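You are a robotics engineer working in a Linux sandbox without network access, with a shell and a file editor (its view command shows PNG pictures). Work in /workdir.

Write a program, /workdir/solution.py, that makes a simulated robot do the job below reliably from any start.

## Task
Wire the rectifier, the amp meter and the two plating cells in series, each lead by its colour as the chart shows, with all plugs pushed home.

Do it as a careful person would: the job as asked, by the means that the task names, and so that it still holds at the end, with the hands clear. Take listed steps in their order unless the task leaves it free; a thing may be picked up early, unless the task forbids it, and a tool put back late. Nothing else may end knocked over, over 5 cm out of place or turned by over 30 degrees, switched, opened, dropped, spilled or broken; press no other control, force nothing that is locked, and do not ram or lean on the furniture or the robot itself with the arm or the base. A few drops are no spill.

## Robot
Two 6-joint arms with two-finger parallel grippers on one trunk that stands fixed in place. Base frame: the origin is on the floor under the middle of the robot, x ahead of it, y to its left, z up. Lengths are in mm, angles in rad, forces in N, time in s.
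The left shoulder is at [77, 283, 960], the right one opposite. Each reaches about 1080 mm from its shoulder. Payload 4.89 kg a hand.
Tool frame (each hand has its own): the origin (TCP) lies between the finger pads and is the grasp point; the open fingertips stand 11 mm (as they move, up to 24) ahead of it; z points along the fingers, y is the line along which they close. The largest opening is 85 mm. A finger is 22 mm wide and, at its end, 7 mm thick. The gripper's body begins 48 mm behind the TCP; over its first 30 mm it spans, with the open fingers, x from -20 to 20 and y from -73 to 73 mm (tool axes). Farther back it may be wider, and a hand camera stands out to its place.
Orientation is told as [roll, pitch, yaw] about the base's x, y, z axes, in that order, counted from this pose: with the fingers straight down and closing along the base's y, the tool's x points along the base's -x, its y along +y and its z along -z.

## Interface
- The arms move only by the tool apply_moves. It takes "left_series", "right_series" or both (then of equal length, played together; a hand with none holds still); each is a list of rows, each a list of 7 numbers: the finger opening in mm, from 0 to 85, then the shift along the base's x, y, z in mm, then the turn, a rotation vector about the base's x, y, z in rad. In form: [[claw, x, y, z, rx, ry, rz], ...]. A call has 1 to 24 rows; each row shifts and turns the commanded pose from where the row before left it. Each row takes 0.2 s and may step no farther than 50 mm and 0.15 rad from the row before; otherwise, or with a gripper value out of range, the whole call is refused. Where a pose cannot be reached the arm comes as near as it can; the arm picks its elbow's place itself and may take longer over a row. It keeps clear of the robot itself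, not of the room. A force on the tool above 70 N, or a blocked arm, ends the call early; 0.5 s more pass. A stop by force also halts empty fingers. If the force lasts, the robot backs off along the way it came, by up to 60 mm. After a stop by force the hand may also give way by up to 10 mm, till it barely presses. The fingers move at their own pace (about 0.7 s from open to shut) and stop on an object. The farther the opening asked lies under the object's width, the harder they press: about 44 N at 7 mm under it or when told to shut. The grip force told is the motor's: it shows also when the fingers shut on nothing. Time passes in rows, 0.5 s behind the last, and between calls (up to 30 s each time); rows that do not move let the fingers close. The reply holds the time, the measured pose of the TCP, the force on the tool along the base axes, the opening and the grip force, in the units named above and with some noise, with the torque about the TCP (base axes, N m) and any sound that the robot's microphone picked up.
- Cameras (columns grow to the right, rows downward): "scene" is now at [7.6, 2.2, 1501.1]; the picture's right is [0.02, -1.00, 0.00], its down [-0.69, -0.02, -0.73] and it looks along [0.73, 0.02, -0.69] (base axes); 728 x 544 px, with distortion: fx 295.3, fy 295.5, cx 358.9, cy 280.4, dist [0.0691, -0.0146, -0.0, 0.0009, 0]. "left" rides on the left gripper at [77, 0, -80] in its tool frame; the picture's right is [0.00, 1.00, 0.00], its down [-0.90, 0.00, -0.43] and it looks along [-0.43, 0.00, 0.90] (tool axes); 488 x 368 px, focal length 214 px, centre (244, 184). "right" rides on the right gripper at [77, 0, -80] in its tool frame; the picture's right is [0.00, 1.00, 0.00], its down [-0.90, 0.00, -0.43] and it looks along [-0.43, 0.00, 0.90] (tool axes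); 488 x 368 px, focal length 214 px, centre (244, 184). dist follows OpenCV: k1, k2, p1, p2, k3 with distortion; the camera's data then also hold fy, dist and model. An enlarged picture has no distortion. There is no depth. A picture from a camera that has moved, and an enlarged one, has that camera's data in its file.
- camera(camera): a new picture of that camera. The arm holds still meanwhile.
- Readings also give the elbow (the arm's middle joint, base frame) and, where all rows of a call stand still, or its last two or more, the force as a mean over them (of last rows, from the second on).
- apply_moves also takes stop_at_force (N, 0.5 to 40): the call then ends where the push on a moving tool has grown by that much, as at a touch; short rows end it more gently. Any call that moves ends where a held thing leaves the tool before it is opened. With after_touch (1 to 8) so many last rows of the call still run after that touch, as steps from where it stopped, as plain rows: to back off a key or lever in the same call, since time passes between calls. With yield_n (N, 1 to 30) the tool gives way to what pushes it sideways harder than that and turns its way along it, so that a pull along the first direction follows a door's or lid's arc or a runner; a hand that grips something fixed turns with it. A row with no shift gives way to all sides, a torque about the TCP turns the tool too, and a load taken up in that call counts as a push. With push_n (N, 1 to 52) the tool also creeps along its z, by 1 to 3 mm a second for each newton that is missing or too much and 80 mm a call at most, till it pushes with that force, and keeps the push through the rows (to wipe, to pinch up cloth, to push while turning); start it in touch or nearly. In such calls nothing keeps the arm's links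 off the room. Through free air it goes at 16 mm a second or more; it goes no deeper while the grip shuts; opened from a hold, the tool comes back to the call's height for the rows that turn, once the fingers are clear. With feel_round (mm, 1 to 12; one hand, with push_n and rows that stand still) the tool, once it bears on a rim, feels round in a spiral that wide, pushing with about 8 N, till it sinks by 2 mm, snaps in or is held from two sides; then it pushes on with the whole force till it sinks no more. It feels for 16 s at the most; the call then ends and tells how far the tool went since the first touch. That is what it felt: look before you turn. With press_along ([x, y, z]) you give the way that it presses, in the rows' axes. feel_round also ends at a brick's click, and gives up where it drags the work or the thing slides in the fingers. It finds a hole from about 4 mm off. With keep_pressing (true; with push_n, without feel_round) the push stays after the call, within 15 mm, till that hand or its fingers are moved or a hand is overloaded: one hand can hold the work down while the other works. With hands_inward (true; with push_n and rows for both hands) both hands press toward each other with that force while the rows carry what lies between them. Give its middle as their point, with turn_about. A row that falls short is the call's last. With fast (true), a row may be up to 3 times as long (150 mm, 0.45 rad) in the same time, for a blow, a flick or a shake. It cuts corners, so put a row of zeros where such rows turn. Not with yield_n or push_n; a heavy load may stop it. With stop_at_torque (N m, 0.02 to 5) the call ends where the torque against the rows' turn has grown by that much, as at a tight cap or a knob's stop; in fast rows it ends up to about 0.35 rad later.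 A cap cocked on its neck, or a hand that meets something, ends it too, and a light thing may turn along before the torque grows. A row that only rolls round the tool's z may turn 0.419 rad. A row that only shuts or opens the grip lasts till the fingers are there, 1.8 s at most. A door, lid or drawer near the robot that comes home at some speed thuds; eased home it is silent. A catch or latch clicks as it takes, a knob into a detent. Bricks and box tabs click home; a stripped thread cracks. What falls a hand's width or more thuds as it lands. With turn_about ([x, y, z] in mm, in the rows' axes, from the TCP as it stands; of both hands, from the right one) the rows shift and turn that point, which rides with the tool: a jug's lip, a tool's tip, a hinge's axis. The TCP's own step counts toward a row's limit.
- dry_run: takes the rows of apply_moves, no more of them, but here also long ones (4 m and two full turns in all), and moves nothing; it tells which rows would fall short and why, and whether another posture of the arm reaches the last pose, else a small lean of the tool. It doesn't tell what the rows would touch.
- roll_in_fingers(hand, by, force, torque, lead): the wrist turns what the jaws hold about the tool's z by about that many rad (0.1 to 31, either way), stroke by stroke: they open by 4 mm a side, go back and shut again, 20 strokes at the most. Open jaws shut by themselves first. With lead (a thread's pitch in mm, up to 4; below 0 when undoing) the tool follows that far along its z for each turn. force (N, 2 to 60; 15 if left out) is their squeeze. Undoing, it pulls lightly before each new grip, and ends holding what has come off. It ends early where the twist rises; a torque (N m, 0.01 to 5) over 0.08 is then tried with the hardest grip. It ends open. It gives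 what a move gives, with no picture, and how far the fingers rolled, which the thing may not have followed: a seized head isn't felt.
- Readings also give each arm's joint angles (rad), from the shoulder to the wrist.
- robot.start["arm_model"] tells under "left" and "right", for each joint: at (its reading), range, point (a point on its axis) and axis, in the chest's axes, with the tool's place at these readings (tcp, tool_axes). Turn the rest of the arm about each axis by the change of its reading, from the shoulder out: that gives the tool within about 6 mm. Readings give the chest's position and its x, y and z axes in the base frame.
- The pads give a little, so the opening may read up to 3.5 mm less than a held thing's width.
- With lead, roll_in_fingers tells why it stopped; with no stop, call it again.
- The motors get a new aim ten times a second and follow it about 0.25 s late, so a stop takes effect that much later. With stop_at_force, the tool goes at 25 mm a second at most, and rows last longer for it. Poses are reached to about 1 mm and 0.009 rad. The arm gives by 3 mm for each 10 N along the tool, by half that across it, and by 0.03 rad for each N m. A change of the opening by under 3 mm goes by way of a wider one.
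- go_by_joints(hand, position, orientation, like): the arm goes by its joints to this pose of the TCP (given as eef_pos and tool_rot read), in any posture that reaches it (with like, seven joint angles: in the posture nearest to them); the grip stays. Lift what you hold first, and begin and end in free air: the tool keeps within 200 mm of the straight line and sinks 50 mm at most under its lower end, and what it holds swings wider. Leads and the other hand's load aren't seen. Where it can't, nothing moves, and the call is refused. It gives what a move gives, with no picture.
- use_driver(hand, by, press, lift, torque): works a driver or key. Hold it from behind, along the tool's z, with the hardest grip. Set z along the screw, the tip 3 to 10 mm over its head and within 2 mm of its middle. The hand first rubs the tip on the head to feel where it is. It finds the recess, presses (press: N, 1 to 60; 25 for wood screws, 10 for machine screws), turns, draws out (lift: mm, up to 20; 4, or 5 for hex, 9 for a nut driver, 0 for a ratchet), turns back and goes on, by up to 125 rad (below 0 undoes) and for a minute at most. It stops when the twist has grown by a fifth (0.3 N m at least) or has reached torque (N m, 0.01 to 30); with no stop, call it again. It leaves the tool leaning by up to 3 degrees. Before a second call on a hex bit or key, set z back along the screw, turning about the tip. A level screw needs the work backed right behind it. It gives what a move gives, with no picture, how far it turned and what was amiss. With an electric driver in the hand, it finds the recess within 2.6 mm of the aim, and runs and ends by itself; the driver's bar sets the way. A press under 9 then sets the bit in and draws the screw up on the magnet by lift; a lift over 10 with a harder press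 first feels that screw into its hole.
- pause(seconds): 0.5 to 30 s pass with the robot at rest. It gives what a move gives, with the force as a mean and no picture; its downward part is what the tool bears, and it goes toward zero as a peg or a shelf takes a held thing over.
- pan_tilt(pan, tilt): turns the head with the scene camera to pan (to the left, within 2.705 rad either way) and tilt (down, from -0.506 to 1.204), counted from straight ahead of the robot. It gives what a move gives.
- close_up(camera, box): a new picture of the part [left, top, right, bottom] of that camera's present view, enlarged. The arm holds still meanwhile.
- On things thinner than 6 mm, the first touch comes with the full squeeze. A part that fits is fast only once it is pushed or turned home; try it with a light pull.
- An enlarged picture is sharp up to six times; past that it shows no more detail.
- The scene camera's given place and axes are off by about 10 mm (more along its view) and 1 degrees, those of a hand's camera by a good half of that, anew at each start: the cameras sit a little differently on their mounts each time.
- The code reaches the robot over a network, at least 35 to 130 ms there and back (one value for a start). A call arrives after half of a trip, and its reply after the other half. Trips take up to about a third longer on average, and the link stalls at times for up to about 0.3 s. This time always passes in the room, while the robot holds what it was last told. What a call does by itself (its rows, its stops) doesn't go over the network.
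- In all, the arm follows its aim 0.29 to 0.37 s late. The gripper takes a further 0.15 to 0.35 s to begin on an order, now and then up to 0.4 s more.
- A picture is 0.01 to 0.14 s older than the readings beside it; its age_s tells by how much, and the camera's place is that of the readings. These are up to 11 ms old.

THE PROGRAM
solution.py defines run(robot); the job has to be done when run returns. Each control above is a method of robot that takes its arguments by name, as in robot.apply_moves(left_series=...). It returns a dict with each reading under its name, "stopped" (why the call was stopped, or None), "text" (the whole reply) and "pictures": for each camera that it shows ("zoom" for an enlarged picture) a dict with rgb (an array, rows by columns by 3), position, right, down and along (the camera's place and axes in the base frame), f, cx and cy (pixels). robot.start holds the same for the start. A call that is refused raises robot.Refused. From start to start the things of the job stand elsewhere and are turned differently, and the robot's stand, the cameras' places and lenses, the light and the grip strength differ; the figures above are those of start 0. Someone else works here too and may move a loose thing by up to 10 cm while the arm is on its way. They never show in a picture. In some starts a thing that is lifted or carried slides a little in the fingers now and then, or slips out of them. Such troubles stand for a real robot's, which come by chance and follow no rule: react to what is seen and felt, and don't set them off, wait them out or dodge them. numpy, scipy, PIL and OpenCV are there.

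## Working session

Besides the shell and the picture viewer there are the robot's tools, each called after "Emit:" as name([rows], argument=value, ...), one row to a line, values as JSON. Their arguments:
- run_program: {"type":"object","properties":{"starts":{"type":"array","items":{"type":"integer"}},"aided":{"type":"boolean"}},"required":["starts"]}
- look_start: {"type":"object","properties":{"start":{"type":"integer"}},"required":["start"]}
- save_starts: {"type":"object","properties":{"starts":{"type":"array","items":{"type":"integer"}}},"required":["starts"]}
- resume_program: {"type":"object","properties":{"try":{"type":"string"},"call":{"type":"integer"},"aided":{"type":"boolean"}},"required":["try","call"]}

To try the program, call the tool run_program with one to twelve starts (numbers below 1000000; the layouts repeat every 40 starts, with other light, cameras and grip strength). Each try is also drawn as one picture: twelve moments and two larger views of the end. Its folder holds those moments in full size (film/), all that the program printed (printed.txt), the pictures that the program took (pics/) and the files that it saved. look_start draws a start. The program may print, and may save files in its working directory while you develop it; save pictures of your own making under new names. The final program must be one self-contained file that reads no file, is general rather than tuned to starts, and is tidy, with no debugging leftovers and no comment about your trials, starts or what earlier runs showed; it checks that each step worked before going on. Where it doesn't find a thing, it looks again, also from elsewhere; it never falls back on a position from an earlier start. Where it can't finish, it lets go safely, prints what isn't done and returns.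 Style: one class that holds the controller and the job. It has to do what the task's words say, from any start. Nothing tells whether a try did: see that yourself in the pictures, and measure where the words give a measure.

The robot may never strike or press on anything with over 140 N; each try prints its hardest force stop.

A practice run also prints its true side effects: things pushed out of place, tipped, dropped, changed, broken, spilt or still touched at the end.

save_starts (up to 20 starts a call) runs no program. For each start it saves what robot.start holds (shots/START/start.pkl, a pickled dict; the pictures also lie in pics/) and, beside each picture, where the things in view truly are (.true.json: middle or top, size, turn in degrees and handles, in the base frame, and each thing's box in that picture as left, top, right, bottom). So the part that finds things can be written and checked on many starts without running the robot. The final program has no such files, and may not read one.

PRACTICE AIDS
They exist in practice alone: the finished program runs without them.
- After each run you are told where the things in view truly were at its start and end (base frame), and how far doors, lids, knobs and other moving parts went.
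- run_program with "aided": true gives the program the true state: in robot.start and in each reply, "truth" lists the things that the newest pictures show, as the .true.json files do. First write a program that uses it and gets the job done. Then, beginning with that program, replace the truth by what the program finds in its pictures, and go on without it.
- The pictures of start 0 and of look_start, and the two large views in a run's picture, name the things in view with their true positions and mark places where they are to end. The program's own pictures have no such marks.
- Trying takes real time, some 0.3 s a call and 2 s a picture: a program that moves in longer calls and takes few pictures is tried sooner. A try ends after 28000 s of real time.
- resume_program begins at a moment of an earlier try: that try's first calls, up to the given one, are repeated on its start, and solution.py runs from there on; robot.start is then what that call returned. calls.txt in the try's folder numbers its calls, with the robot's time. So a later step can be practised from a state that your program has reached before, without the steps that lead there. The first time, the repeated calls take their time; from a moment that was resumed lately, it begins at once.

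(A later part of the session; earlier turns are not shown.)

```bash
cd /workdir; sed -n 420,900p dev/core.py
```

```text
                offsets, weights = edge_offsets(view, name, at, out, max(reach, 2 * size))
                rows.append((np.hstack([out, np.cross(at - centre, out)]), offsets + EDGE_BIAS * size, weights))
        if not rows:
            return centre, axes, np.zeros(1)
        jacobian, offsets, weights = (np.concatenate(part) for part in zip(*rows))
        ways, prior, spread = expect(centre, axes)
        step = ways @ robust_step(jacobian @ ways, offsets, weights / 5, noise, prior, spread)
        centre, axes = centre + step[:3], turned(step[3:]) @ axes
    return centre, axes, weights * (np.abs(offsets - jacobian @ step) < 2 * noise + 0.1)


def both_ways(axes):
    return np.kron(np.eye(2), axes)


def lying_on(bench, likely_pitch):
    """What to expect of a plug on the bench."""
    def expect(centre, axes):
        yaw, pitch, roll = plug_angles(axes)
        prior = [0, 0, bench + resting_height(roll, pitch) - centre[2], 0, pitch - likely_pitch, 0]
        spread = [10, 10, 0.3, 0.15, 0.015 + abs(likely_pitch) / 3, 0.5]
        return both_ways(plug_axes(yaw)), np.array(prior), np.array(spread)
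    return expect


def find_plugs(view, colour, low, high, bench, covers, count):
    """Plugs of one colour lying in an area, the clearest first; `covers` are outlines to skip."""
    grid = level_grid(low, high, bench + PLUG_HALF, 1.5)
    if np.isnan(sample(view, colour, grid)).all():
        return []
    painted = without_others(view, colour, grid)
    flat = np.fmax(sample(painted, colour, grid), 0)
    core = cv2.erode(flat, cv2.getStructuringElement(cv2.MORPH_ELLIPSE, (5, 5)))
    ground = cv2.morphologyEx(flat, cv2.MORPH_OPEN, np.ones((19, 19)))
    lump = cv2.GaussianBlur(np.maximum(core - ground, 0), (0, 0), 2.5)
    spots = [grid[index].astype(float) for index in peaks(lump, 17, 0.12, 60)]
    spots = [spot for spot in spots if all(beyond(cover, project(view, spot)) for cover in covers)]
    plugs = []
    for spot in spots[:count]:
        plug = settle_plug(painted, colour, spot, bench)
        if 0.4 < plug["score"] < 0.85:
            plug = max(plug, settle_plug(view, colour, spot, bench), key=lambda fit: fit["score"])
        if plug["score"] > 0.4:
            plugs.append(plug)
    plugs.sort(key=lambda plug: -plug["score"])
    return [plug for k, plug in enumerate(plugs)
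            if all(np.linalg.norm(plug["centre"] - other["centre"]) > 11 for other in plugs[:k])]


def standing_out(view, colour, spot):
    """The layer's value round a spot, and by how much a plug at the spot rises over that."""
    around = sample(view, colour, spot + level_grid((-20, -20), (20.1, 20.1), 0, 2.0))
    if np.isnan(around[10, 10]):
        return 0.0, 0.75
    ground = np.nanmedian(around)
    return ground, max(np.nanmax(around[7:14, 7:14]) - ground, 0.75)


def settle_plug(view, colour, spot, bench):
    """The plug pose that best explains a lump of its colour: level, or else with its rear end
    held up by its lead."""
    _, full = standing_out(view, colour, spot)
    shifts = level_grid((-16, -6), (16.1, 6.1), 0, 2.0).reshape(-1, 3)

    def guess(yaw, pitch):
        ray = spot - view["eye"]
        middle = view["eye"] + ray * (bench + resting_height(0, pitch) - view["eye"][2]) / ray[2]
        points, normals, on_pin = outline(view, middle, plug_axes(yaw, pitch), 2.2)
        moved = shifts @ plug_axes(yaw).T
        scores = plug_score(view, colour, points + moved[:, None], normals, on_pin, 2.2, full)
        return scores.max(), yaw, middle + moved[scores.argmax()]

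    def refine(start, pitch, roll):
        centre, axes, _ = fit_plug(view, colour, start[2], plug_axes(start[1], pitch, roll),
                                   lying_on(bench, pitch), (3.5, 2.5, 2.0, 1.5))
        return {"colour": colour, "centre": centre, "axes": axes,
                "score": plug_likeness(view, colour, centre, axes) - 0.07 * (pitch < 0)}

    guesses = sorted((guess(yaw, 0.0) for yaw in np.arange(-np.pi, np.pi, np.pi / 15)), key=lambda other: -other[0])
    best = guesses[0]
    rival = next(other for other in guesses if abs(wrap(other[1] - best[1])) > 1.2)
    plugs = [refine(best, 0.0, 0.0), refine(best, 0.0, np.pi / 4), refine(rival, 0.0, 0.0)]
    level = max(plugs, key=lambda plug: plug["score"])
    if 0.4 < level["score"] < 0.82:
        yaws = plug_angles(level["axes"])[0] + np.arange(-2, 3) * 0.17
        for pitch in (-0.3, -0.55):
            start = max((guess(yaw, pitch) for yaw in yaws), key=lambda other: other[0])
            plugs += [refine(start, pitch, roll) for roll in (-0.4, 0.4)]
    return max(plugs, key=lambda plug: plug["score"])


def plug_likeness(view, colour, centre, axes):
    """From 0 to 1: how well a plug at this pose explains the picture, with its edges, its
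    sleeve and its filled body."""
    ground, full = standing_out(view, colour, centre)
    gap = max(1.4 * pixel_size(view, centre), 1.2)
    edges = plug_score(view, colour, *outline(view, centre, axes, 1.0), gap, full)
    behind, before = (sample(view, colour, centre + np.linspace(*span, 5)[:, None] * axes[:, 0]).mean()
                      for span in ((-18, -28), (24, 36)))
    top = sample(view, colour, centre + level_grid((-12, -4.5), (12.1, 4.6), PLUG_HALF / 2, 1.5) @ axes.T)
    filled = np.clip(np.nan_to_num(top - ground) / (0.6 * full), 0, 1).mean()
    return float((0.8 * edges + 0.2 * np.tanh(np.nan_to_num(behind - before) / (0.4 * full))) * (1 + filled) / 2)


def fit_held(view, colour, tool, opening):
    """The pose of the plug between the fingers of a hand at `tool`, and how well it fits."""
    place, hand = tool
    fingers = [cv2.convexHull(project(view, place + np.array(
        [[x, side * y, z] for x in (-11, 11) for y in (opening / 2, 20) for z in (-14, 24)])
        @ hand.T).astype(np.float32))[:, 0] for side in (LEFT, RIGHT)]

    def clear_of_fingers(points, normals, _):
        outside = project(view, points + 0.6 * normals)
        return beyond(fingers[0], outside) & beyond(fingers[1], outside)

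    level = hand @ tool_axes(0, GRASP_TILT).T
    usual = place + hand @ GRASP_REACH

    def between_pads(centre, axes):
        ways = np.column_stack([axes[:, 0], hand[:, 1], np.cross(axes[:, 0], hand[:, 1])])
        prior = np.append((usual - centre) @ ways, np.cross(axes[:, 0], level[:, 0]) @ ways)
        return both_ways(ways), prior, np.array([4, 1.0, 3, 0.1, 0.15, 0.03])

    def likelihood(fit):
        centre, axes, fits = fit
        strangeness = np.linalg.norm(centre - usual) / 8 + np.linalg.norm(axes[:, 0] - level[:, 0]) / 0.35
        return fits.sum() * fits.mean() * (1 - 0.08 * strangeness)

    shifts = np.array([[x, 0, z] for x in np.arange(-10, 10.1, 1) for z in np.arange(-7, 7.1, 1)])
    near = np.linalg.norm(shifts, axis=1) < 2.5
    shifts = shifts @ level.T
    roll = np.pi / 4 - np.arccos(np.clip(opening / PLUG_DIAGONAL, 0, 1))
    guesses = []
    for pitch in np.arange(-6, 7) * 0.07:
        for turn in (roll, -roll) if opening > 2 * PLUG_HALF + 0.6 else (0.0,):
            axes = level @ plug_axes(0, pitch, turn)
            points, normals, on_pin = outline(view, usual, axes, 0.8)
            used = clear_of_fingers(points, normals, on_pin)
            scores = plug_score(view, colour, points[used] + shifts[:, None], normals[used], on_pin[used], 0.8)
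            guesses.append((usual + shifts[scores.argmax()], axes))
            if abs(pitch) < 0.15:
                guesses.append((usual + shifts[near][scores[near].argmax()], axes))
    return max((fit_plug(view, colour, centre, axes, between_pads, (2.0, 1.2, 0.7, 0.5), clear_of_fingers)
                for centre, axes in guesses), key=likelihood)


def seated_gap(view, colour, socket, yaw):
    """How far the plug of this colour stands out of a socket; infinite if there is none.

    It is told from the plug's rear half, which shows against the plain bench.
    """
    along = ahead(yaw)
    home = socket - PLUG_SEAT * along
    view = without_others(view, colour, level_grid(home - (35, 25, 0), home + (-5, 25, 0), home[2], 2.0))
    gaps = np.arange(-3.0, PLUG_TIP - PLUG_FRONT, 0.5)
    guesses = []
    for roll in np.arange(-1, 3) * np.pi / 8:
        for swing in (-0.06, 0, 0.06):
            axes = plug_axes(yaw + swing, 0, roll)
            centre = socket - PLUG_SEAT * axes[:, 0]
            points, normals, _ = outline(view, centre, axes, 0.6)
            rear = (points - centre) @ along < 0
            points, normals = points[rear], normals[rear]
            fits = contrast(view, colour, points - gaps[:, None, None] * along, normals, 0.8)
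            scores = np.average(fits, 1, 1 + 4 * (normals @ along) ** 2)
            guesses.append((scores.max(), centre - gaps[scores.argmax()] * along, axes))
    score, centre, axes = max(guesses, key=lambda guess: guess[0])
    if score < 0.45:
        return np.inf

    def in_socket(centre, axes):
        ways = plug_axes(yaw)
        prior = np.append((home - centre) @ ways, np.cross(axes[:, 0], along) @ ways)
        return both_ways(ways), prior, np.array([20, 1.0, 0.05, 0.5, 0.005, 0.05])

    centre, _, _ = fit_plug(view, colour, centre, axes, in_socket, (1.2, 0.8),
                            lambda points, normals, on_pin: (points - centre) @ along < 0)
    return float((home - centre) @ along)


def fit_head_mount(view, seen, faces):
    """The head camera's error on its mount, from sockets whose places are known."""
    places = np.array([socket_place(faces[name], side) for name in seen for side in (LEFT, RIGHT)])
    pixels = np.concatenate([face["pixels"] for face in seen.values()])
    spread = np.array([8, 8, 8, 0.015, 0.015, 0.015])
    return least_squares(
        lambda x: np.append(project(make_view(view["picture"], x), places) - pixels, 0.7 * x / spread),
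        np.zeros(6), loss="cauchy", f_scale=2.0, x_scale=spread).x


# ---------------------------------------------------------------- room for the hand

def box_block(name, face, bench):
    """A box as a block: its middle, axes and half sizes."""
    width, height = BOXES[name][:2]
    middle = np.array([*face["middle"][:2], bench + height / 2]) + BOX_DEPTH / 2 * ahead(face["yaw"])
    return middle, plug_axes(face["yaw"]), np.array([BOX_DEPTH, width, height]) / 2


def plug_blocks(plug):
    """A plug as two blocks: its body, and its pin and sleeve."""
    axes = plug_axes(plug_angles(plug["axes"])[0])
    return [(plug["centre"], axes, np.array(half)) for half in ((PLUG_FRONT, 6.5, 7.0), (PLUG_TIP, 3.0, 4.0))]


def finger_blocks(place, axes, opening):
    return [(place + axes @ (0, side * (opening / 2 + 16), -12), axes, np.array([13, 17, 37]))
            for side in (LEFT, RIGHT)]


def block_outline(view, block):
    middle, axes, half = block
    corners = np.array([[x, y, z] for x in (-1, 1) for y in (-1, 1) for z in (-1, 1)]) * half
    return cv2.convexHull(project(view, middle + corners @ axes.T).astype(np.float32))[:, 0]


def hand_points(opening):
    """Points on the fingers, the gripper's body and its camera, in the tool's axes."""
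    inner = opening / 2
    slabs = [((-11, 11), (inner, inner + 7), 24), ((-11, 11), (inner, inner + 7), 8),
             ((-11, 11), (inner, inner + 10), -8), ((-15, 15), (inner, inner + 28), -25),
             ((-20, 20), (0, 68), -48), ((-20, 20), (0, 68), -78), ((-42, 42), (0, 45), -85),
             ((-45, 45), (0, 45), -125), ((-45, 45), (0, 45), -170),
             ((55, 100), (0, 28), -60), ((55, 100), (0, 28), -105)]
    return np.array([[x, side * y, z] for xs, ys, z in slabs for x in np.linspace(*xs, 4)
                     for y in np.linspace(*ys, 3) for side in (LEFT, RIGHT)])


def clearance(points, blocks):
    """The least distance to the blocks as these points come straight down to their places."""
    least = np.inf
    for middle, axes, half in blocks:
        local = (points - middle) @ axes
        local[:, :2] = np.abs(local[:, :2])
        outside = local - half
        distances = np.linalg.norm(np.maximum(outside, 0), axis=1) + np.minimum(outside.max(1), 0)
        least = min(least, distances.min())
    return least


def hanging_course(face, side, other):
    """Points under a lead that hangs from this socket, as far as it bends round toward `other`."""
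    socket, back = socket_place(face, side), -ahead(face["yaw"])
    span = (other - socket) @ beside(face["yaw"])
    inward, radius = np.sign(span) * beside(face["yaw"]), min(abs(span) / 2, 110)
    return np.array([socket + far * back for far in np.arange(25, 95, 7)]
                    + [socket + 95 * back + radius * (np.sin(angle) * back + (1 - np.cos(angle)) * inward)
                       for angle in np.linspace(0, np.pi / 2, 14)])


def distance_to(points, place):
    """The level distance to the nearest of the points."""
    return min((np.linalg.norm((point - place)[:2]) for point in points), default=np.inf)


def nearness(points, place):
    """From 0 to 1: how much something at these points would be in the way of fingers at `place`."""
    return np.clip((48 - distance_to(points, place)) / 26, 0, 1)


def plan_grasp(plug, boxes, others, tried):
    """The best way to take a lying plug with the hand clear of the boxes and other plugs;
    `tried` counts the ways that have failed.

    Only a `fit` grasp can insert the plug; another serves to lay it elsewhere.  With a `slide`
    the fingers come down behind the plug and move up along it, nudging a neighbour aside.
    """
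    yaw, pitch, roll = plug_angles(plug["axes"])
    bottom = plug["centre"][2] - resting_height(roll, pitch)
    ways = [(True, skew, GRASP_TILT + np.clip(pitch, -0.4, 0.3), back, slide, 12 * abs(skew) + back / 2 + slide / 7)
            for skew in (0, -0.3, 0.3) for back, slide in ((0, 0), (6, 0), (0, 28), (0, 40))]
    ways += [(False, turn + skew, tilt, back, 0, 20 + 6 * abs(skew) + 8 * abs(tilt - GRASP_TILT) + back / 9)
             for turn in (0, np.pi) for tilt in (0, GRASP_TILT, 0.7)
             for skew, back in ((0, 0), (0, 27), (-0.6, 27), (0.6, 27))]
    grasps = []
    for way, (fit, turn, tilt, back, slide, cost) in enumerate(ways):
        heading, slide = wrap(yaw + turn), slide * ahead(yaw)
        axes = tool_axes(heading, tilt)
        for opening in (GRASP_OPENING, 20.0) if abs(np.sin(turn)) < 0.1 else (GRASP_OPENING,):
            points = np.vstack([hand_points(opening), hand_points(0)]) @ axes.T
            place = plug["centre"] - back * plug["axes"][:, 0] - axes @ GRASP_REACH
            place[2] = max(bottom + 1.4 - points[:, 2].min(), place[2] - 3)
            room = clearance(np.vstack([place + points, place - slide + points]), boxes) - 8
            landing, touching = (max(1 - clearance(at + points, others), 0) for at in (place - slide, place))
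            grasps.append({"place": place, "axes": axes, "opening": opening, "slide": slide, "fit": fit,
                           "way": way, "width": 10 if back < PLUG_FRONT else 2.5, "room": room,
                           "cost": cost + (GRASP_OPENING - opening) / 8 + 12 * tried[way] + 6 * max(-room, 0)
                           + 5 * landing + touching + 30 * max(abs(heading) - WIDEST_YAW, 0)})
    return min(grasps, key=lambda grasp: grasp["cost"])


def overhang(hanging, place, plug, aside=0.0):
    """By how much the fingers at `place` and the plug's pin are too near the hanging leads."""
    pin = min(distance_to(hanging, plug["centre"] + aside + far * plug["axes"][:, 0]) for far in (15, PLUG_TIP))
    return max(32 - distance_to(hanging, place + aside), 20 - pin)


def way_out(grasp, plug, hanging, blocks, toward):
    """The level step from a grasp to where the fingers and the plug are clear of the hanging leads."""
    fingers = grasp["place"] + 14 * UP + hand_points(0) @ grasp["axes"].T
    toward = toward / np.linalg.norm(toward)
    return min((far * ahead(angle) for far in (0, 10, 20, 30, 40) for angle in np.arange(12) * np.pi / 6),
               key=lambda aside: max(overhang(hanging, grasp["place"], plug, aside), 0)
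               + 0.25 * np.linalg.norm(aside) - 0.1 * aside @ toward
               + 4 * max(6 - clearance(np.vstack([fingers + aside / 2, fingers + aside]), blocks), 0))


# ---------------------------------------------------------------- the job

class Wiring:
    """The controller and the job.  A step that fails raises RuntimeError; the job then lets
    go, looks afresh and tries again."""

    def __init__(self, robot):
        self.robot = robot
        self.state = dict(robot.start)
        self.opening = {hand: float(self.state[hand + "_finger_gap"]) for hand in PARK}
        self.mounts = {camera: np.zeros(6) for camera in ("scene", *PARK)}
        self.bench = dict.fromkeys(self.mounts, BENCH_HEIGHT)   # as each camera measures it
        self.head_picture = robot.start["pictures"]["scene"]
        self.start_poses = {hand: self.pose(hand) for hand in PARK}
        self.faces = {}         # box -> where its face is
        self.hands = {}         # box -> the hand that serves it
        self.colours = {socket: colour for colour, sockets in CHART.items() for socket in sockets}
        self.gaps = {}          # socket with a plug in it -> how far that stands off the face
        self.pressed = set()    # the sockets whose plugs were felt to go home
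        self.lying = []         # the plugs seen on the bench
        self.refuted = []       # where a plug was seen, but a hand got none
        self.misses = 0         # searches that found no plug
        self.failures = Counter()                               # by socket
        self.tried = {socket: Counter() for socket in self.colours}     # the grasps that failed
        self.among_leads = set()    # the hands that have been down, and may have caught a lead
        self.lay_at = None      # the tool's pose for setting down the held plug

    # ------------------------------------------------------------ moving

    def call(self, control, **arguments):
        reply = getattr(self.robot, control)(**arguments)
        self.state.update(reply)
        return reply

    def pose(self, hand):
        axes = Rotation.from_euler("xyz", self.state[hand + "_tool_rot"]).as_matrix() @ TOOL_DOWN
        return np.array(self.state[hand + "_eef_pos"], float), axes

    def load(self, hand):
        """The force and the torque (N mm) on the tool."""
        return np.array([self.state[hand + "_contact_force"], self.state[hand + "_moment"]]) * [[1], [1000]]

    def row(self, hand, shift=(0, 0, 0), turn=(0, 0, 0)):
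        return [min(self.opening[hand], 85.0), *map(float, shift), *map(float, turn)]

    def play(self, hand, rows, **options):
        """Run rows; False if they were stopped."""
        return not any(self.call("apply_moves", **{hand + "_series": rows[first:first + 24]},
                                 **options)["stopped"] for first in range(0, len(rows), 24))

    def move(self, hand, place, axes=None, guard=None):
        """Go straight to a pose and settle; False if stopped or short.  `guard` is the force
        to stop at.  The hand turns by way of facing ahead, never round the back."""
        last = tool_angles(self.pose(hand)[1] if axes is None else axes)
        for _ in range(2):
            here, now = self.pose(hand)
            first = tool_angles(now)
            count = int(max(np.linalg.norm(place - here) / 40, np.abs(last - first).sum() / 0.14)) + 1
            steps = [tool_axes(*angles) for angles in np.linspace(first, last, count + 1)]
            rows = [self.row(hand, (place - here) / count, Rotation.from_matrix(after @ before.T).as_rotvec())
                    for before, after in zip(steps, steps[1:])]
            if not self.play(hand, rows + [self.row(hand)], **({"stop_at_force": guard} if guard else {})):
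                return False
            short = np.linalg.norm(self.pose(hand)[0] - place)
            if short < 2.5 or (guard and np.linalg.norm(self.load(hand)[0]) > guard):
                break
        return short < 4

    def grip(self, hand, opening):
        self.opening[hand] = float(opening)
        self.play(hand, [self.row(hand)])

    def holding(self, hand, width=2.5):
        return self.opening[hand] == 0 and self.state[hand + "_finger_gap"] > width

    def over_bench(self, hand, place, height):
        return np.append(place[:2], self.bench[hand] + height)

    def withdraw(self, hand):
        """Take the empty hand up out of the leads.  Opened wide, it sheds one that it has caught."""
        here = self.pose(hand)[0]
        for back, left in ((0, 0), (0, 0), (40, -40), (40, 40), (90, -70), (90, 70)):
            spot = here + (-back, left, 0)
            self.move(hand, self.over_bench(hand, spot, 140), guard=CARRY_GUARD - 1)
            self.grip(hand, 85)
            self.move(hand, self.over_bench(hand, spot - 50 * ahead(0), TAUT_HEIGHT), guard=SNAG_GUARD)
            if not self.state["stopped"]:
                self.among_leads.discard(hand)
                return
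        raise RuntimeError("something holds the %s hand down" % hand)

    def rise(self, hand):
        """Take the hand up till it is clear of the boxes and the leads."""
        here = self.pose(hand)[0]
        if hand in self.among_leads:
            self.withdraw(hand)
        elif here[2] < self.bench[hand] + CLEAR_HEIGHT - 10:
            self.move(hand, self.over_bench(hand, here, CLEAR_HEIGHT))

    def travel(self, hand, place, axes):
        """Bring the empty hand to a pose, or as near as it reaches, from above."""
        self.rise(hand)
        over = np.append(place[:2], max(place[2], self.bench[hand] + CLEAR_HEIGHT))
        self.move(hand, over, axes)
        if over[2] > place[2] and not self.state["stopped"]:
            self.move(hand, place, axes, guard=15)
        if self.state["stopped"]:
            raise RuntimeError("the %s hand met something on its way" % hand)

    def carry(self, hand, place, axes=None):
        arrived = self.move(hand, place, axes, CARRY_GUARD)
        if not self.holding(hand):
            raise RuntimeError("the plug slipped out of the fingers")
        if not arrived:
            raise RuntimeError("the plug or its lead was held back")

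    def park(self, hand):
        if np.linalg.norm(self.pose(hand)[0] - PARK[hand]) > 10:
            self.rise(hand)
            self.move(hand, np.array(PARK[hand], float), tool_axes(0, 0))

    # ------------------------------------------------------------ looking

    def look(self, camera, points=None):
        """A new view; given points, it is enlarged to the part that holds them."""
        if points is None:
            picture = self.call("camera", camera=camera)["pictures"][camera]
        else:
            whole = self.head_picture if camera == "scene" else self.hand_picture(camera)
            pixels = project(make_view(whole, self.mounts[camera]), np.array(points))
            box = np.clip([pixels.min(0), pixels.max(0) + 1], 0, whole["rgb"].shape[1::-1])
            picture = self.call("close_up", camera=camera, box=box.astype(int).ravel().tolist())["pictures"]["zoom"]
        return make_view(picture, self.mounts[camera])

    def hand_picture(self, hand):
        """The hand's first picture, with its camera's data moved to where the hand is now."""
        picture = self.robot.start["pictures"][hand]
        (start, start_axes), (place, axes) = self.start_poses[hand], self.pose(hand)
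        turn = axes @ start_axes.T
        return dict(picture, position=place + turn @ (picture["position"] - start),
                    **{name: turn @ picture[name] for name in ("right", "down", "along")})

    def overview(self, low, high):
        """This part of the bench from the head."""
        return self.look("scene", [[x, y, BENCH_HEIGHT + z] for x in (low[0], high[0])
                                   for y in (low[1], high[1]) for z in (0, 80)])

    def turn_head(self, pan, tilt):
        self.call("pan_tilt", pan=pan, tilt=tilt)
        self.call("pause", seconds=0.5)
        self.head_picture = self.look("scene")["picture"]

    def see_faces(self, camera, view, low, high, slack=2.5):
        faces = find_faces(view, low, high, self.bench[camera] + SOCKET_HEIGHT, slack)
        return name_faces(faces, self.faces)

    def work_area(self, front, back, sides):
        middles = np.array([face["middle"][:2] for face in self.faces.values()])
        return middles.min(0) - (front, sides), middles.max(0) + (back, sides)

    def seated_plug(self, socket):
        face = self.faces[socket[0]]
        return {"centre": socket_place(face, socket[1]) - (PLUG_SEAT + self.gaps[socket]) * ahead(face["yaw"]),
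                "axes": plug_axes(face["yaw"])}

    def blocks(self, camera):
        """What stands on the bench: the boxes and the plugs in their sockets."""
        return ([box_block(name, face, self.bench[camera]) for name, face in self.faces.items()],
                [block for socket in self.gaps for block in plug_blocks(self.seated_plug(socket))])

    def course(self, socket):
        return hanging_course(self.faces[socket[0]], socket[1], self.place_of(self.other_end(socket)))

    def hanging(self, but):
```

```bash
cd /workdir; sed -n 900,1414p dev/core.py
```

```text
    def hanging(self, but):
        """Points under the leads that hang from their sockets, but for one colour."""
        return [point for socket in self.gaps if self.colours[socket] != but for point in self.course(socket)]

    def see_plugs(self, camera, view, colour, low, high):
        boxes, seated = self.blocks(camera)
        boxes = [(middle, axes, half + (9, 12, 0)) for middle, axes, half in boxes]
        fingers = finger_blocks(*self.pose(camera), self.opening[camera]) if camera in PARK else []
        covers = [block_outline(view, block) for block in boxes + seated + fingers]
        return find_plugs(view, colour, low, high, self.bench[camera], covers, 8)

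    def unplugged(self, colour):
        return [socket for socket in CHART[colour] if socket not in self.gaps]

    def find_boxes(self):
        """Find the four boxes from the head, and share them out between the hands."""
        for pan, tilt in ((0.0, 0.72), (0.25, 0.62), (-0.25, 0.62), (0.0, 0.55)):
            self.turn_head(pan, tilt)
            middle = 850 * ahead(pan)[:2]
            for reach in ((230, 520), (330, 750)):
                low, high = middle - reach, middle + reach
                self.faces.update(self.see_faces("scene", self.overview(low, high), low, high, 5))
                if len(self.faces) == len(BOXES):
                    row = sorted(self.faces, key=lambda name: -self.faces[name]["middle"][1])
                    self.hands = dict(zip(row, ("left", "left", "right", "right")))
                    return
        raise RuntimeError("not found: " + ", ".join(name for name in BOXES if name not in self.faces))

    def calibrate_hand(self, hand):
        """Measure how the hand's camera sits, and the bench's height, on its boxes' sockets."""
        names = [name for name in self.hands if self.hands[name] == hand]
        for _ in range(3):
            sightings = []
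            for back, height, yaw, tilt in ((130, 200, 0, 0.55), (115, 180, 0.6, 0.65), (55, 190, 0, 0.2),
                                            (115, 180, -0.6, 0.65), (130, 170, 0, 0.9)):
                middle = np.mean([self.faces[name]["middle"] for name in names], 0)
                self.travel(hand, middle - back * ahead(yaw) + (height - SOCKET_HEIGHT) * UP,
                            tool_axes(yaw, tilt))
                view = self.look(hand)
                seen = self.see_faces(hand, view, middle[:2] - (170, 300), middle[:2] + (170, 300), 8)
                seen = {name: seen[name] for name in names if name in seen}
                sightings += [(view["picture"], name, face["pixels"]) for name, face in seen.items()]
                self.faces.update(seen)
            if len(sightings) < 6:
                continue
            _, faces, misfit = fit_mount(sightings, self.faces)
            good = [sighting for sighting, off in zip(sightings, misfit) if off < 1.0]
            if len(good) >= max(6, 0.85 * len(sightings)) and len({id(seen[0]) for seen in good}) >= 4:
                self.mounts[hand], faces, _ = fit_mount(good, faces)
                self.faces.update(faces)
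                self.bench[hand] = next(iter(faces.values()))["middle"][2] - SOCKET_HEIGHT
                return
        raise RuntimeError("the %s hand's camera could not be calibrated" % hand)

    def calibrate_head(self):
        """Measure how the head's camera sits, on the sockets that the hands have measured."""
        self.bench["scene"] = (self.bench["left"] + self.bench["right"]) / 2
        view = self.overview(*self.work_area(330, 60, 220))
        seen = self.see_faces("scene", view, *self.work_area(130, 130, 170), 5)
        if len(seen) >= 2:
            self.mounts["scene"] = fit_head_mount(view, seen, self.faces)

    def survey(self):
        """From the head: where the boxes stand now, and which plugs still lie on the bench."""
        for hand in PARK:
            self.park(hand)
        self.lying = []
        for front, sides, least in ((330, 220, 0.73), (400, 330, 0.78)):
            low, high = self.work_area(front, 60, sides)
            view = self.overview(low, high)
            for name, face in self.see_faces("scene", view, *self.work_area(130, 130, 170), 4).items():
                if np.linalg.norm(face["middle"] - self.faces[name]["middle"]) > 8:
                    self.faces[name] = face
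            for colour in filter(self.unplugged, CHART):
                self.note_plugs(self.see_plugs("scene", view, colour, low, high), least)
            if len(self.lying) + len(self.gaps) == len(self.colours):
                return

    def note_plugs(self, plugs, least):
        """Add these to the lying plugs, as far as they are clear, new, and their lead still lacks one."""
        for plug in plugs:
            known = [lying["centre"] for lying in self.lying if lying["colour"] == plug["colour"]]
            doubts = sum(distance_to([spot], plug["centre"]) < 20 for spot in self.refuted)
            if (plug["score"] > least + 0.08 * doubts and distance_to(known, plug["centre"]) > 15
                    and len(known) < len(self.unplugged(plug["colour"]))):
                self.lying.append(plug)

    def search(self):
        """Look for a missing plug with the hands: in its socket, then all over the bench before the boxes."""
        for name in {name for name, _ in self.open_sockets()}:
            self.inspect(self.take_turn(name), name)
        names = sorted(self.faces, key=lambda name: all((name, side) in self.gaps for side in (LEFT, RIGHT)))
        for back, yaw, least in ((110, 0, 0.65), (100, 0.7, 0.55), (100, -0.7, 0.55), (240, 0, 0.55)):
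            for name in names:
                if self.lying or len(self.gaps) == len(self.colours):
                    return
                hand = self.take_turn(name)
                place = self.over_bench(hand, self.faces[name]["middle"] - back * ahead(0), CLEAR_HEIGHT)
                self.travel(hand, place, tool_axes(yaw, 0))
                view = self.look(hand)
                for colour in filter(self.unplugged, CHART):
                    self.note_plugs(self.see_plugs(hand, view, colour, place - 170, place + 170), least)

    def see_box(self, hand, name):
        """Measure a box's face from in front of it."""
        for back, height in ((58, 130), (58, 130), (70, 150), (110, 185)):
            face = self.faces[name]
            place = face["middle"] - back * ahead(face["yaw"]) + (height - SOCKET_HEIGHT) * UP
            if self.holding(hand):
                self.carry(hand, np.append(self.pose(hand)[0][:2], place[2]))
                self.carry(hand, place, tool_axes(face["yaw"], GRASP_TILT))
            else:
                self.travel(hand, place + 45 * UP, tool_axes(face["yaw"], GRASP_TILT))
            seen = self.see_faces(hand, self.look(hand), face["middle"][:2] - 170, face["middle"][:2] + 170)
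            if name in seen:
                self.faces[name] = seen[name]
                if np.linalg.norm(seen[name]["middle"] - face["middle"]) < 25:
                    return seen[name]
        raise RuntimeError("the %s's sockets were not seen" % name)

    def inspect(self, hand, name):
        """See which of a box's sockets hold their plugs, and how far these stand out.
        A plug that should be there but is not seen home is looked at from either side too."""
        face = self.see_box(hand, name)
        middle, yaw = face["middle"], face["yaw"]
        sockets = [(name, side) for side in (LEFT, RIGHT)]
        expected = [socket for socket in sockets if socket in self.gaps or socket in self.pressed]
        gaps = dict.fromkeys(sockets, np.inf)
        for back, left in ((20, 0), (20, 60), (20, -60), (70, 0)):
            place = middle - back * ahead(yaw) + left * beside(yaw)
            self.travel(hand, self.over_bench(hand, place, CLEAR_HEIGHT), tool_axes(yaw, 0.1))
            view = self.look(hand, [middle + x * ahead(yaw) + y * beside(yaw) for x in (-65, 20) for y in (-55, 55)])
            seen = fit_face(view, socket_place(face, LEFT), socket_place(face, RIGHT))
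            seen = seen if seen["quality"] > 0.6 else face
            for socket in sockets:
                gap = seated_gap(view, self.colours[socket], socket_place(seen, socket[1]), seen["yaw"])
                gaps[socket] = min(gaps[socket], gap)
            if all(gaps[socket] <= SEATED_GAP for socket in expected):
                break
        for socket, gap in gaps.items():
            self.gaps.pop(socket, None)
            if gap < np.inf:
                self.gaps[socket] = gap
            if gap > SEATED_GAP:
                self.pressed.discard(socket)

    def see_held(self, hand, name, colour):
        """The held plug's middle and axes in the tool's frame, seen against the bench and the box's middle."""
        face = self.faces[name]
        along, across = ahead(face["yaw"]), beside(face["yaw"])
        self.carry(hand, face["middle"] - 90 * along + 41 * UP)
        place, axes = self.pose(hand)
        view = self.look(hand, [place + axes @ GRASP_REACH + x * along + y * across + x / 3 * UP
                                for x in (-30, 40) for y in (-20, 20)])
        centre, plug, fits = fit_held(view, colour, (place, axes), self.state[hand + "_finger_gap"])
        if fits.mean() < 0.6:
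            raise RuntimeError("the plug was not seen in the fingers")
        return (centre - place) @ axes, axes.T @ plug

    # ------------------------------------------------------------ handling a plug

    def grasp_for(self, camera, plug, tried):
        boxes, seated = self.blocks(camera)
        others = [block for other in self.lying if np.linalg.norm(other["centre"] - plug["centre"]) > 10
                  for block in plug_blocks(other)]
        return plan_grasp(plug, boxes + seated, others, tried)

    def find_again(self, hand, view, plug, reach):
        """The plug as a hand's view shows it, near where it was last seen; None if it is not there."""
        seen = self.see_plugs(hand, view, plug["colour"], plug["centre"] - reach, plug["centre"] + reach)
        return max((other for other in seen if other["score"] > 0.53), default=None,
                   key=lambda other: other["score"] - np.linalg.norm(other["centre"] - plug["centre"]) / 150)

    def hover(self, hand, socket, plug):
        """Bring the open hand over a plug and measure it, and its neighbours, from there."""
        self.rise(hand)
        self.opening[hand] = GRASP_OPENING
        for _ in range(4):
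            grasp = self.grasp_for(hand, plug, self.tried[socket])
            if grasp["room"] < -6:
                self.refuted.append(plug["centre"])
                self.draw_out(hand, socket)
                raise RuntimeError("there was no room for the hand at the plug")
            self.travel(hand, grasp["place"] + 70 * UP, grasp["axes"])
            view = self.look(hand)
            last, plug = plug, self.find_again(hand, view, plug, 70)
            if plug is None:
                self.refuted.append(last["centre"])
                raise RuntimeError("the plug is not where it was seen")
            if alike(plug, last, 12):
                break
        for other in self.lying:
            if np.linalg.norm(other["centre"] - plug["centre"]) < 55:
                seen = settle_plug(view, other["colour"], other["centre"], self.bench[hand])
                other.update(seen if seen["score"] > 0.7 else {})
        return plug

    def reach_in(self, hand, socket, plug, grasp):
        """Bring the open fingers down to just over a grasp.  Near a hanging lead they come shut and
        from the side, so that it does not get between them.  Gives the way back out."""
        hanging, aside = self.hanging(self.colours[socket]), np.zeros(3)
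        self.among_leads.add(hand)
        if overhang(hanging, grasp["place"], plug) < -8:
            self.opening[hand] = grasp["opening"]
            heights = [25 * UP]
        else:
            aside = way_out(grasp, plug, hanging, sum(self.blocks(hand), []), self.place_of(socket) - grasp["place"])
            self.grip(hand, 0)
            heights = [aside + 65 * UP, aside + 14 * UP, 14 * UP]
        if not all(self.move(hand, grasp["place"] + height, grasp["axes"], CARRY_GUARD) for height in heights):
            raise RuntimeError("the fingers met something over the plug")
        if self.opening[hand] == 0:
            self.grip(hand, grasp["opening"])
        return aside

    def close_on(self, hand, grasp):
        """Lower the open fingers round the plug, and shut them."""
        landing = grasp["place"] - grasp["slide"]
        self.opening[hand] = grasp["opening"]
        self.move(hand, landing + 14 * UP, grasp["axes"], 8)
        self.move(hand, landing, guard=6)
        if self.state["stopped"] or self.load(hand)[0, 2] > 2.5:
            if self.pose(hand)[0][2] > landing[2] + 6:
                raise RuntimeError("a finger came down on something beside the plug")
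            self.play(hand, [self.row(hand, (0.8 + 0.4 * max(self.load(hand)[0, 2], 0)) * UP), self.row(hand)])
        if grasp["slide"].any() and not self.move(hand, self.pose(hand)[0] + grasp["slide"], guard=4):
            raise RuntimeError("the fingers did not get round the plug")
        self.grip(hand, 0)

    def draw_out(self, hand, socket):
        """Bring the plug for this socket into the open: if its lead hangs from the next box,
        put the shut fingers into the loop and draw that away from the boxes."""
        other = self.other_end(socket)
        if other not in self.gaps or not self.is_short(socket):
            return
        yaw = self.faces[socket[0]]["yaw"]
        inside = 0.6 * self.place_of(socket) + 0.4 * self.place_of(other) - 62 * ahead(yaw)
        self.travel(hand, self.over_bench(hand, inside, 120), tool_axes(yaw, 0.1))
        self.grip(hand, 0)
        self.among_leads.add(hand)
        if self.move(hand, self.over_bench(hand, inside, 33), guard=SNAG_GUARD):
            self.move(hand, self.over_bench(hand, inside - 150 * ahead(yaw), 33), guard=SNAG_GUARD)
            self.move(hand, self.pose(hand)[0] + 70 * ahead(yaw), guard=SNAG_GUARD)
        self.withdraw(hand)

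    def pick(self, hand, socket, plug):
        """Take a plug from the bench; False if the grasp only serves to lay it elsewhere."""
        self.lying = [other for other in self.lying if other is not plug]
        last = self.hover(hand, socket, plug)
        grasp = self.grasp_for(hand, last, self.tried[socket])
        self.tried[socket][grasp["way"]] += 1
        aside = self.reach_in(hand, socket, last, grasp)
        plug = self.find_again(hand, self.look(hand), last, 40)
        if plug is None or not alike(plug, last, 18):
            raise RuntimeError("the plug has moved")
        if alike(plug, last, 8) and plug["score"] < last["score"] - 0.1:
            plug = last
        grasp = self.grasp_for(hand, plug, Counter({grasp["way"]: -9}))
        self.close_on(hand, grasp)
        if not grasp["width"] < self.state[hand + "_finger_gap"] < PLUG_DIAGONAL + 0.6:
            self.refuted.append(plug["centre"])
            raise RuntimeError("the fingers did not close on the plug alone")
        place, axes = self.pose(hand)
        self.lay_at = place + aside, axes
        if aside.any():
            self.carry(hand, place + aside + 3 * UP)
        self.carry(hand, place + aside + 40 * UP)
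        self.lay_at = self.better_place(socket, plug, place, axes)
        self.tried[socket].clear()
        return grasp["fit"]

    def better_place(self, socket, plug, place, axes):
        """The tool's pose that lays a plug, gripped at `place` and `axes`, in the clear before its socket."""
        yaw = self.faces[socket[0]]["yaw"]
        things = self.hanging(plug["colour"]) + [other["centre"] for other in self.lying]
        spot = min((self.place_of(socket) - back * ahead(yaw) + left * beside(yaw)
                    for back in (110, 90, 135, 160) for left in (0, -15, 15, -30, 30)),
                   key=lambda spot: nearness(things, spot))
        heading = tool_angles(axes)[0]
        turn = turned(UP * np.clip(wrap(yaw - plug_angles(plug["axes"])[0]),
                                   -WIDEST_YAW - heading, WIDEST_YAW - heading))
        return np.append(spot[:2], plug["centre"][2]) + turn @ (place - plug["centre"]), turn @ axes

    def lay_down(self, hand, place, axes):
        """Set the held plug on the bench and let go of it."""
        here = self.pose(hand)[0]
        height = max(here[2], place[2] + 60)
        self.move(hand, np.append(here[:2], height), guard=CARRY_GUARD)
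        self.move(hand, np.append(place[:2], height), axes, CARRY_GUARD)
        self.move(hand, np.append(self.pose(hand)[0][:2], place[2] + 1), guard=4)

    def let_go(self, hand):
        if self.holding(hand) and self.lay_at:
            self.lay_down(hand, *self.lay_at)
        self.lay_at = None
        if self.holding(hand):
            self.grip(hand, max(GRASP_OPENING, self.state[hand + "_finger_gap"] + 10))
        self.rise(hand)

    def push_home(self, hand, socket, aim, tip):
        """Push the held plug in at `aim`, giving way to what bends it, until it is home.
        `tip` is the pin's end in the tool's frame.  False if the pin met the face."""
        self.call("pause", seconds=0.5)
        rest, start = self.load(hand), self.pose(hand)[0]
        along = axis = ahead(self.faces[socket[0]]["yaw"])
        since_snap, push, shift, turn = 0, 0.0, np.zeros(3), np.zeros(3)
        for _ in range(60):
            step = (2.5 if push < 3 else 1.5) * along
            self.play(hand, [self.row(hand, step + shift, turn), self.row(hand), self.row(hand)])
            since_snap += since_snap > 0 or "snap" in self.state["text"]
            place, axes = self.pose(hand)
            force, torque = self.load(hand) - rest
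            along = turned(turn) @ along
            off, pin = place + axes @ tip - aim, axes @ tip - 8 * along
            push, depth = -force @ along, off @ axis
            sideways, bending = force + push * along, torque - np.cross(pin, force)
            missed = push > 6 and depth < 6
            if (missed or since_snap > 2 or push > (HOME_PUSH if since_snap else HARDEST_PUSH)
                    or not self.holding(hand, 8) or np.linalg.norm(place - start) > 65):
                break
            bending -= along * (bending @ along)
            turn = np.clip(beyond_play(bending, 40) / 8000, -0.03, 0.03) * (depth > 5)
            shift = np.clip(beyond_play(sideways, 1.0) / 8, -1, 1) - np.cross(turn, pin)
            if depth < -2 and push < 2:
                shift = np.clip(depth * axis - off, -1.5, 1.5)
        if since_snap:
            self.pressed.add(socket)
        self.ease_off(hand, rest)
        return not missed

    def ease_off(self, hand, rest):
        """Take the strain out of the arm, so that nothing jumps when the fingers open."""
        for _ in range(6):
            force = self.load(hand)[0] - rest[0]
            if np.linalg.norm(force) < 2.5:
                return
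            self.play(hand, [self.row(hand, np.clip(force / 6, -4, 4)), self.row(hand), self.row(hand)])

    def insert(self, hand, socket):
        """Put the held plug into its socket."""
        name, side = socket
        for left, up in ((0, 0), (0, 2), (0, -2), (2, 0), (-2, 0)):
            face = self.see_box(hand, name)
            centre, plug = self.see_held(hand, name, self.colours[socket])
            yaw, pitch, _ = plug_angles(tool_axes(0, GRASP_TILT) @ plug)
            if not -0.35 < pitch < 0.25 or centre[0] > 7:
                raise RuntimeError("the plug sits askew in the fingers")
            axes = tool_axes(face["yaw"] - yaw, GRASP_TILT - pitch)
            tip = centre + PLUG_TIP * plug[:, 0]
            aim = socket_place(face, side) + left * beside(face["yaw"]) + up * UP
            before = aim - 7 * ahead(face["yaw"]) - axes @ tip
            self.carry(hand, before - 8 * ahead(face["yaw"]), axes)
            self.carry(hand, before, axes)
            if self.push_home(hand, socket, aim, tip):
                self.lay_at = None
                return
            self.carry(hand, before - 12 * ahead(face["yaw"]), axes)
        raise RuntimeError("the pin did not find the socket")

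    def press_in(self, hand, socket):
        """Grip a plug that stands out of its socket and push it home."""
        plug, face = self.seated_plug(socket), self.faces[socket[0]]
        axes = tool_axes(face["yaw"], GRASP_TILT)
        place = plug["centre"] - 5 * ahead(face["yaw"]) - 3 * UP - axes @ GRASP_REACH
        self.rise(hand)
        self.opening[hand] = GRASP_OPENING
        self.travel(hand, place + 25 * UP, axes)
        self.among_leads.add(hand)
        if not self.move(hand, place, guard=5):
            raise RuntimeError("the fingers did not get round the plug")
        self.grip(hand, 0)
        if not self.holding(hand, 8):
            raise RuntimeError("the fingers did not close on the plug")
        tip = (plug["centre"] + PLUG_TIP * ahead(face["yaw"]) - place) @ axes
        if self.push_home(hand, socket, socket_place(face, socket[1]), tip):
            self.pressed.add(socket)

    # ------------------------------------------------------------ the whole job

    def open_sockets(self):
        return [socket for socket in self.colours if not (socket in self.gaps and socket in self.pressed)]

    def place_of(self, socket):
        return socket_place(self.faces[socket[0]], socket[1])

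    def other_end(self, socket):
        return next(end for end in CHART[self.colours[socket]] if end != socket)

    def is_short(self, socket):
        """Whether this socket's lead only has to reach the next box."""
        return np.linalg.norm(self.place_of(self.other_end(socket)) - self.place_of(socket)) < 250

    def pairs(self, colour):
        """Which of a lead's lying plugs goes to which of its empty sockets."""
        sockets = sorted(self.unplugged(colour), key=lambda socket: self.place_of(socket)[1])
        plugs = sorted((plug for plug in self.lying if plug["colour"] == colour),
                       key=lambda plug: plug["centre"][1])
        if len(plugs) == len(sockets):
            return list(zip(sockets, plugs))
        return [(min(sockets, key=lambda socket: abs(self.place_of(socket)[1] - plug["centre"][1])), plug)
                for plug in plugs]

    def awkwardness(self, socket, plug):
        """How ill it suits to take this plug next.  A begun short lead is finished first, and no lead should
        come to hang over a plug that has yet to be picked up.  A free end needs room to swing out, so the
        work goes from the middle of the row outward."""
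        colour, place, other = plug["colour"], self.place_of(socket), self.other_end(socket)
        cost = (self.grasp_for("scene", plug, self.tried[socket])["cost"] + 12 * self.failures[socket]
                + np.linalg.norm(place - plug["centre"]) / 50)
        others = [lying["centre"] for lying in self.lying if lying["colour"] != colour]
        middle = np.mean([face["middle"][1] for face in self.faces.values()])
        if not self.is_short(socket):
            return cost + 12 + 20 * sum(nearness(self.course(socket), centre) for centre in others)
        if other in self.gaps:
            return cost - 40
        course = np.vstack([self.course(socket), self.course(other)])
        cost += 20 * sum(nearness(course, centre) for centre in others)
        cost += abs((place[1] + self.place_of(other)[1]) / 2 - middle) / 20
        for free in self.lying:
            if free["colour"] == colour and free is not plug:
                toward = np.sign(self.place_of(other)[1] - place[1])
                aside = toward * (free["centre"][1] - place[1])
                swung = np.array([free["centre"][0] + 15, place[1] + toward * np.clip(65 + aside / 2, 70, 160), 0])
                cost += (20 * (aside < 30) + 6 * (place[0] - swung[0] < 60) + 5 * nearness(others, swung)
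                         + sum(7 * nearness(self.hanging(colour), swung + (0, toward * far, 0)) for far in (0, 40)))
        return cost

    def next_plug(self):
        """The socket to serve next and the lying plug for it."""
        return min((pair for colour in CHART for pair in self.pairs(colour)),
                   key=lambda pair: self.awkwardness(*pair))

    def take_turn(self, name):
        """The hand that serves this box, with the other one out of its way."""
        hand = self.hands[name]
        self.park("left" if hand == "right" else "right")
        return hand

    def serve(self, socket, plug):
        """Get a plug home in this socket: the given one, or the one that stands out of it."""
        hand = self.take_turn(socket[0])
        try:
            if plug is None:
                self.press_in(hand, socket)
            elif self.pick(hand, socket, plug):
                self.insert(hand, socket)
        except RuntimeError as trouble:
            print("%s lead at the %s: %s" % (self.colours[socket], socket[0], trouble))
        self.let_go(hand)
        self.inspect(hand, socket[0])
        self.failures[socket] += socket in self.open_sockets()

    def go_on(self):
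        """Do the next piece of work."""
        standing_out = [socket for socket in self.open_sockets() if socket in self.gaps]
        if standing_out:
            self.serve(min(standing_out, key=self.failures.__getitem__), None)
            return
        self.survey()
        if not self.lying:
            self.search()
        if self.lying:
            self.serve(*self.next_plug())
        elif len(self.gaps) < len(self.colours):
            self.misses += 1
            self.refuted.clear()
            for socket in self.open_sockets():
                self.draw_out(self.take_turn(socket[0]), socket)

    def wire(self):
        """Do the job; True once all plugs have been felt and seen to be home."""
        for hand in PARK:
            self.park(hand)
        self.find_boxes()
        for hand in PARK:
            self.calibrate_hand(hand)
            self.park(hand)
        self.calibrate_head()
        for _ in range(30):
            try:
                if self.open_sockets():
                    self.go_on()
                if not self.open_sockets():
                    for name in self.hands:
                        self.inspect(self.take_turn(name), name)
                    if not self.open_sockets():
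                        return True
            except RuntimeError as trouble:
                print(trouble)
            if self.misses > 2:
                raise RuntimeError("a plug is nowhere to be seen")
        return False

    def run(self):
        done = False
        try:
            done = self.wire()
        except (RuntimeError, self.robot.Refused) as trouble:
            print("Stopped:", trouble)
        for hand in PARK:
            try:
                self.let_go(hand)
                self.park(hand)
            except (RuntimeError, self.robot.Refused) as trouble:
                print("Not done: the %s hand is not clear (%s)." % (hand, trouble))
        for name, side in self.open_sockets():
            print("Not done: the %s plug is not home in the %s." % (self.colours[name, side], name))
        if done:
            print("All plugs are home.")
        elif not self.open_sockets():
            print("Not done: the plugs could not all be checked at the end.")


def run(robot):
    Wiring(robot).run()
```

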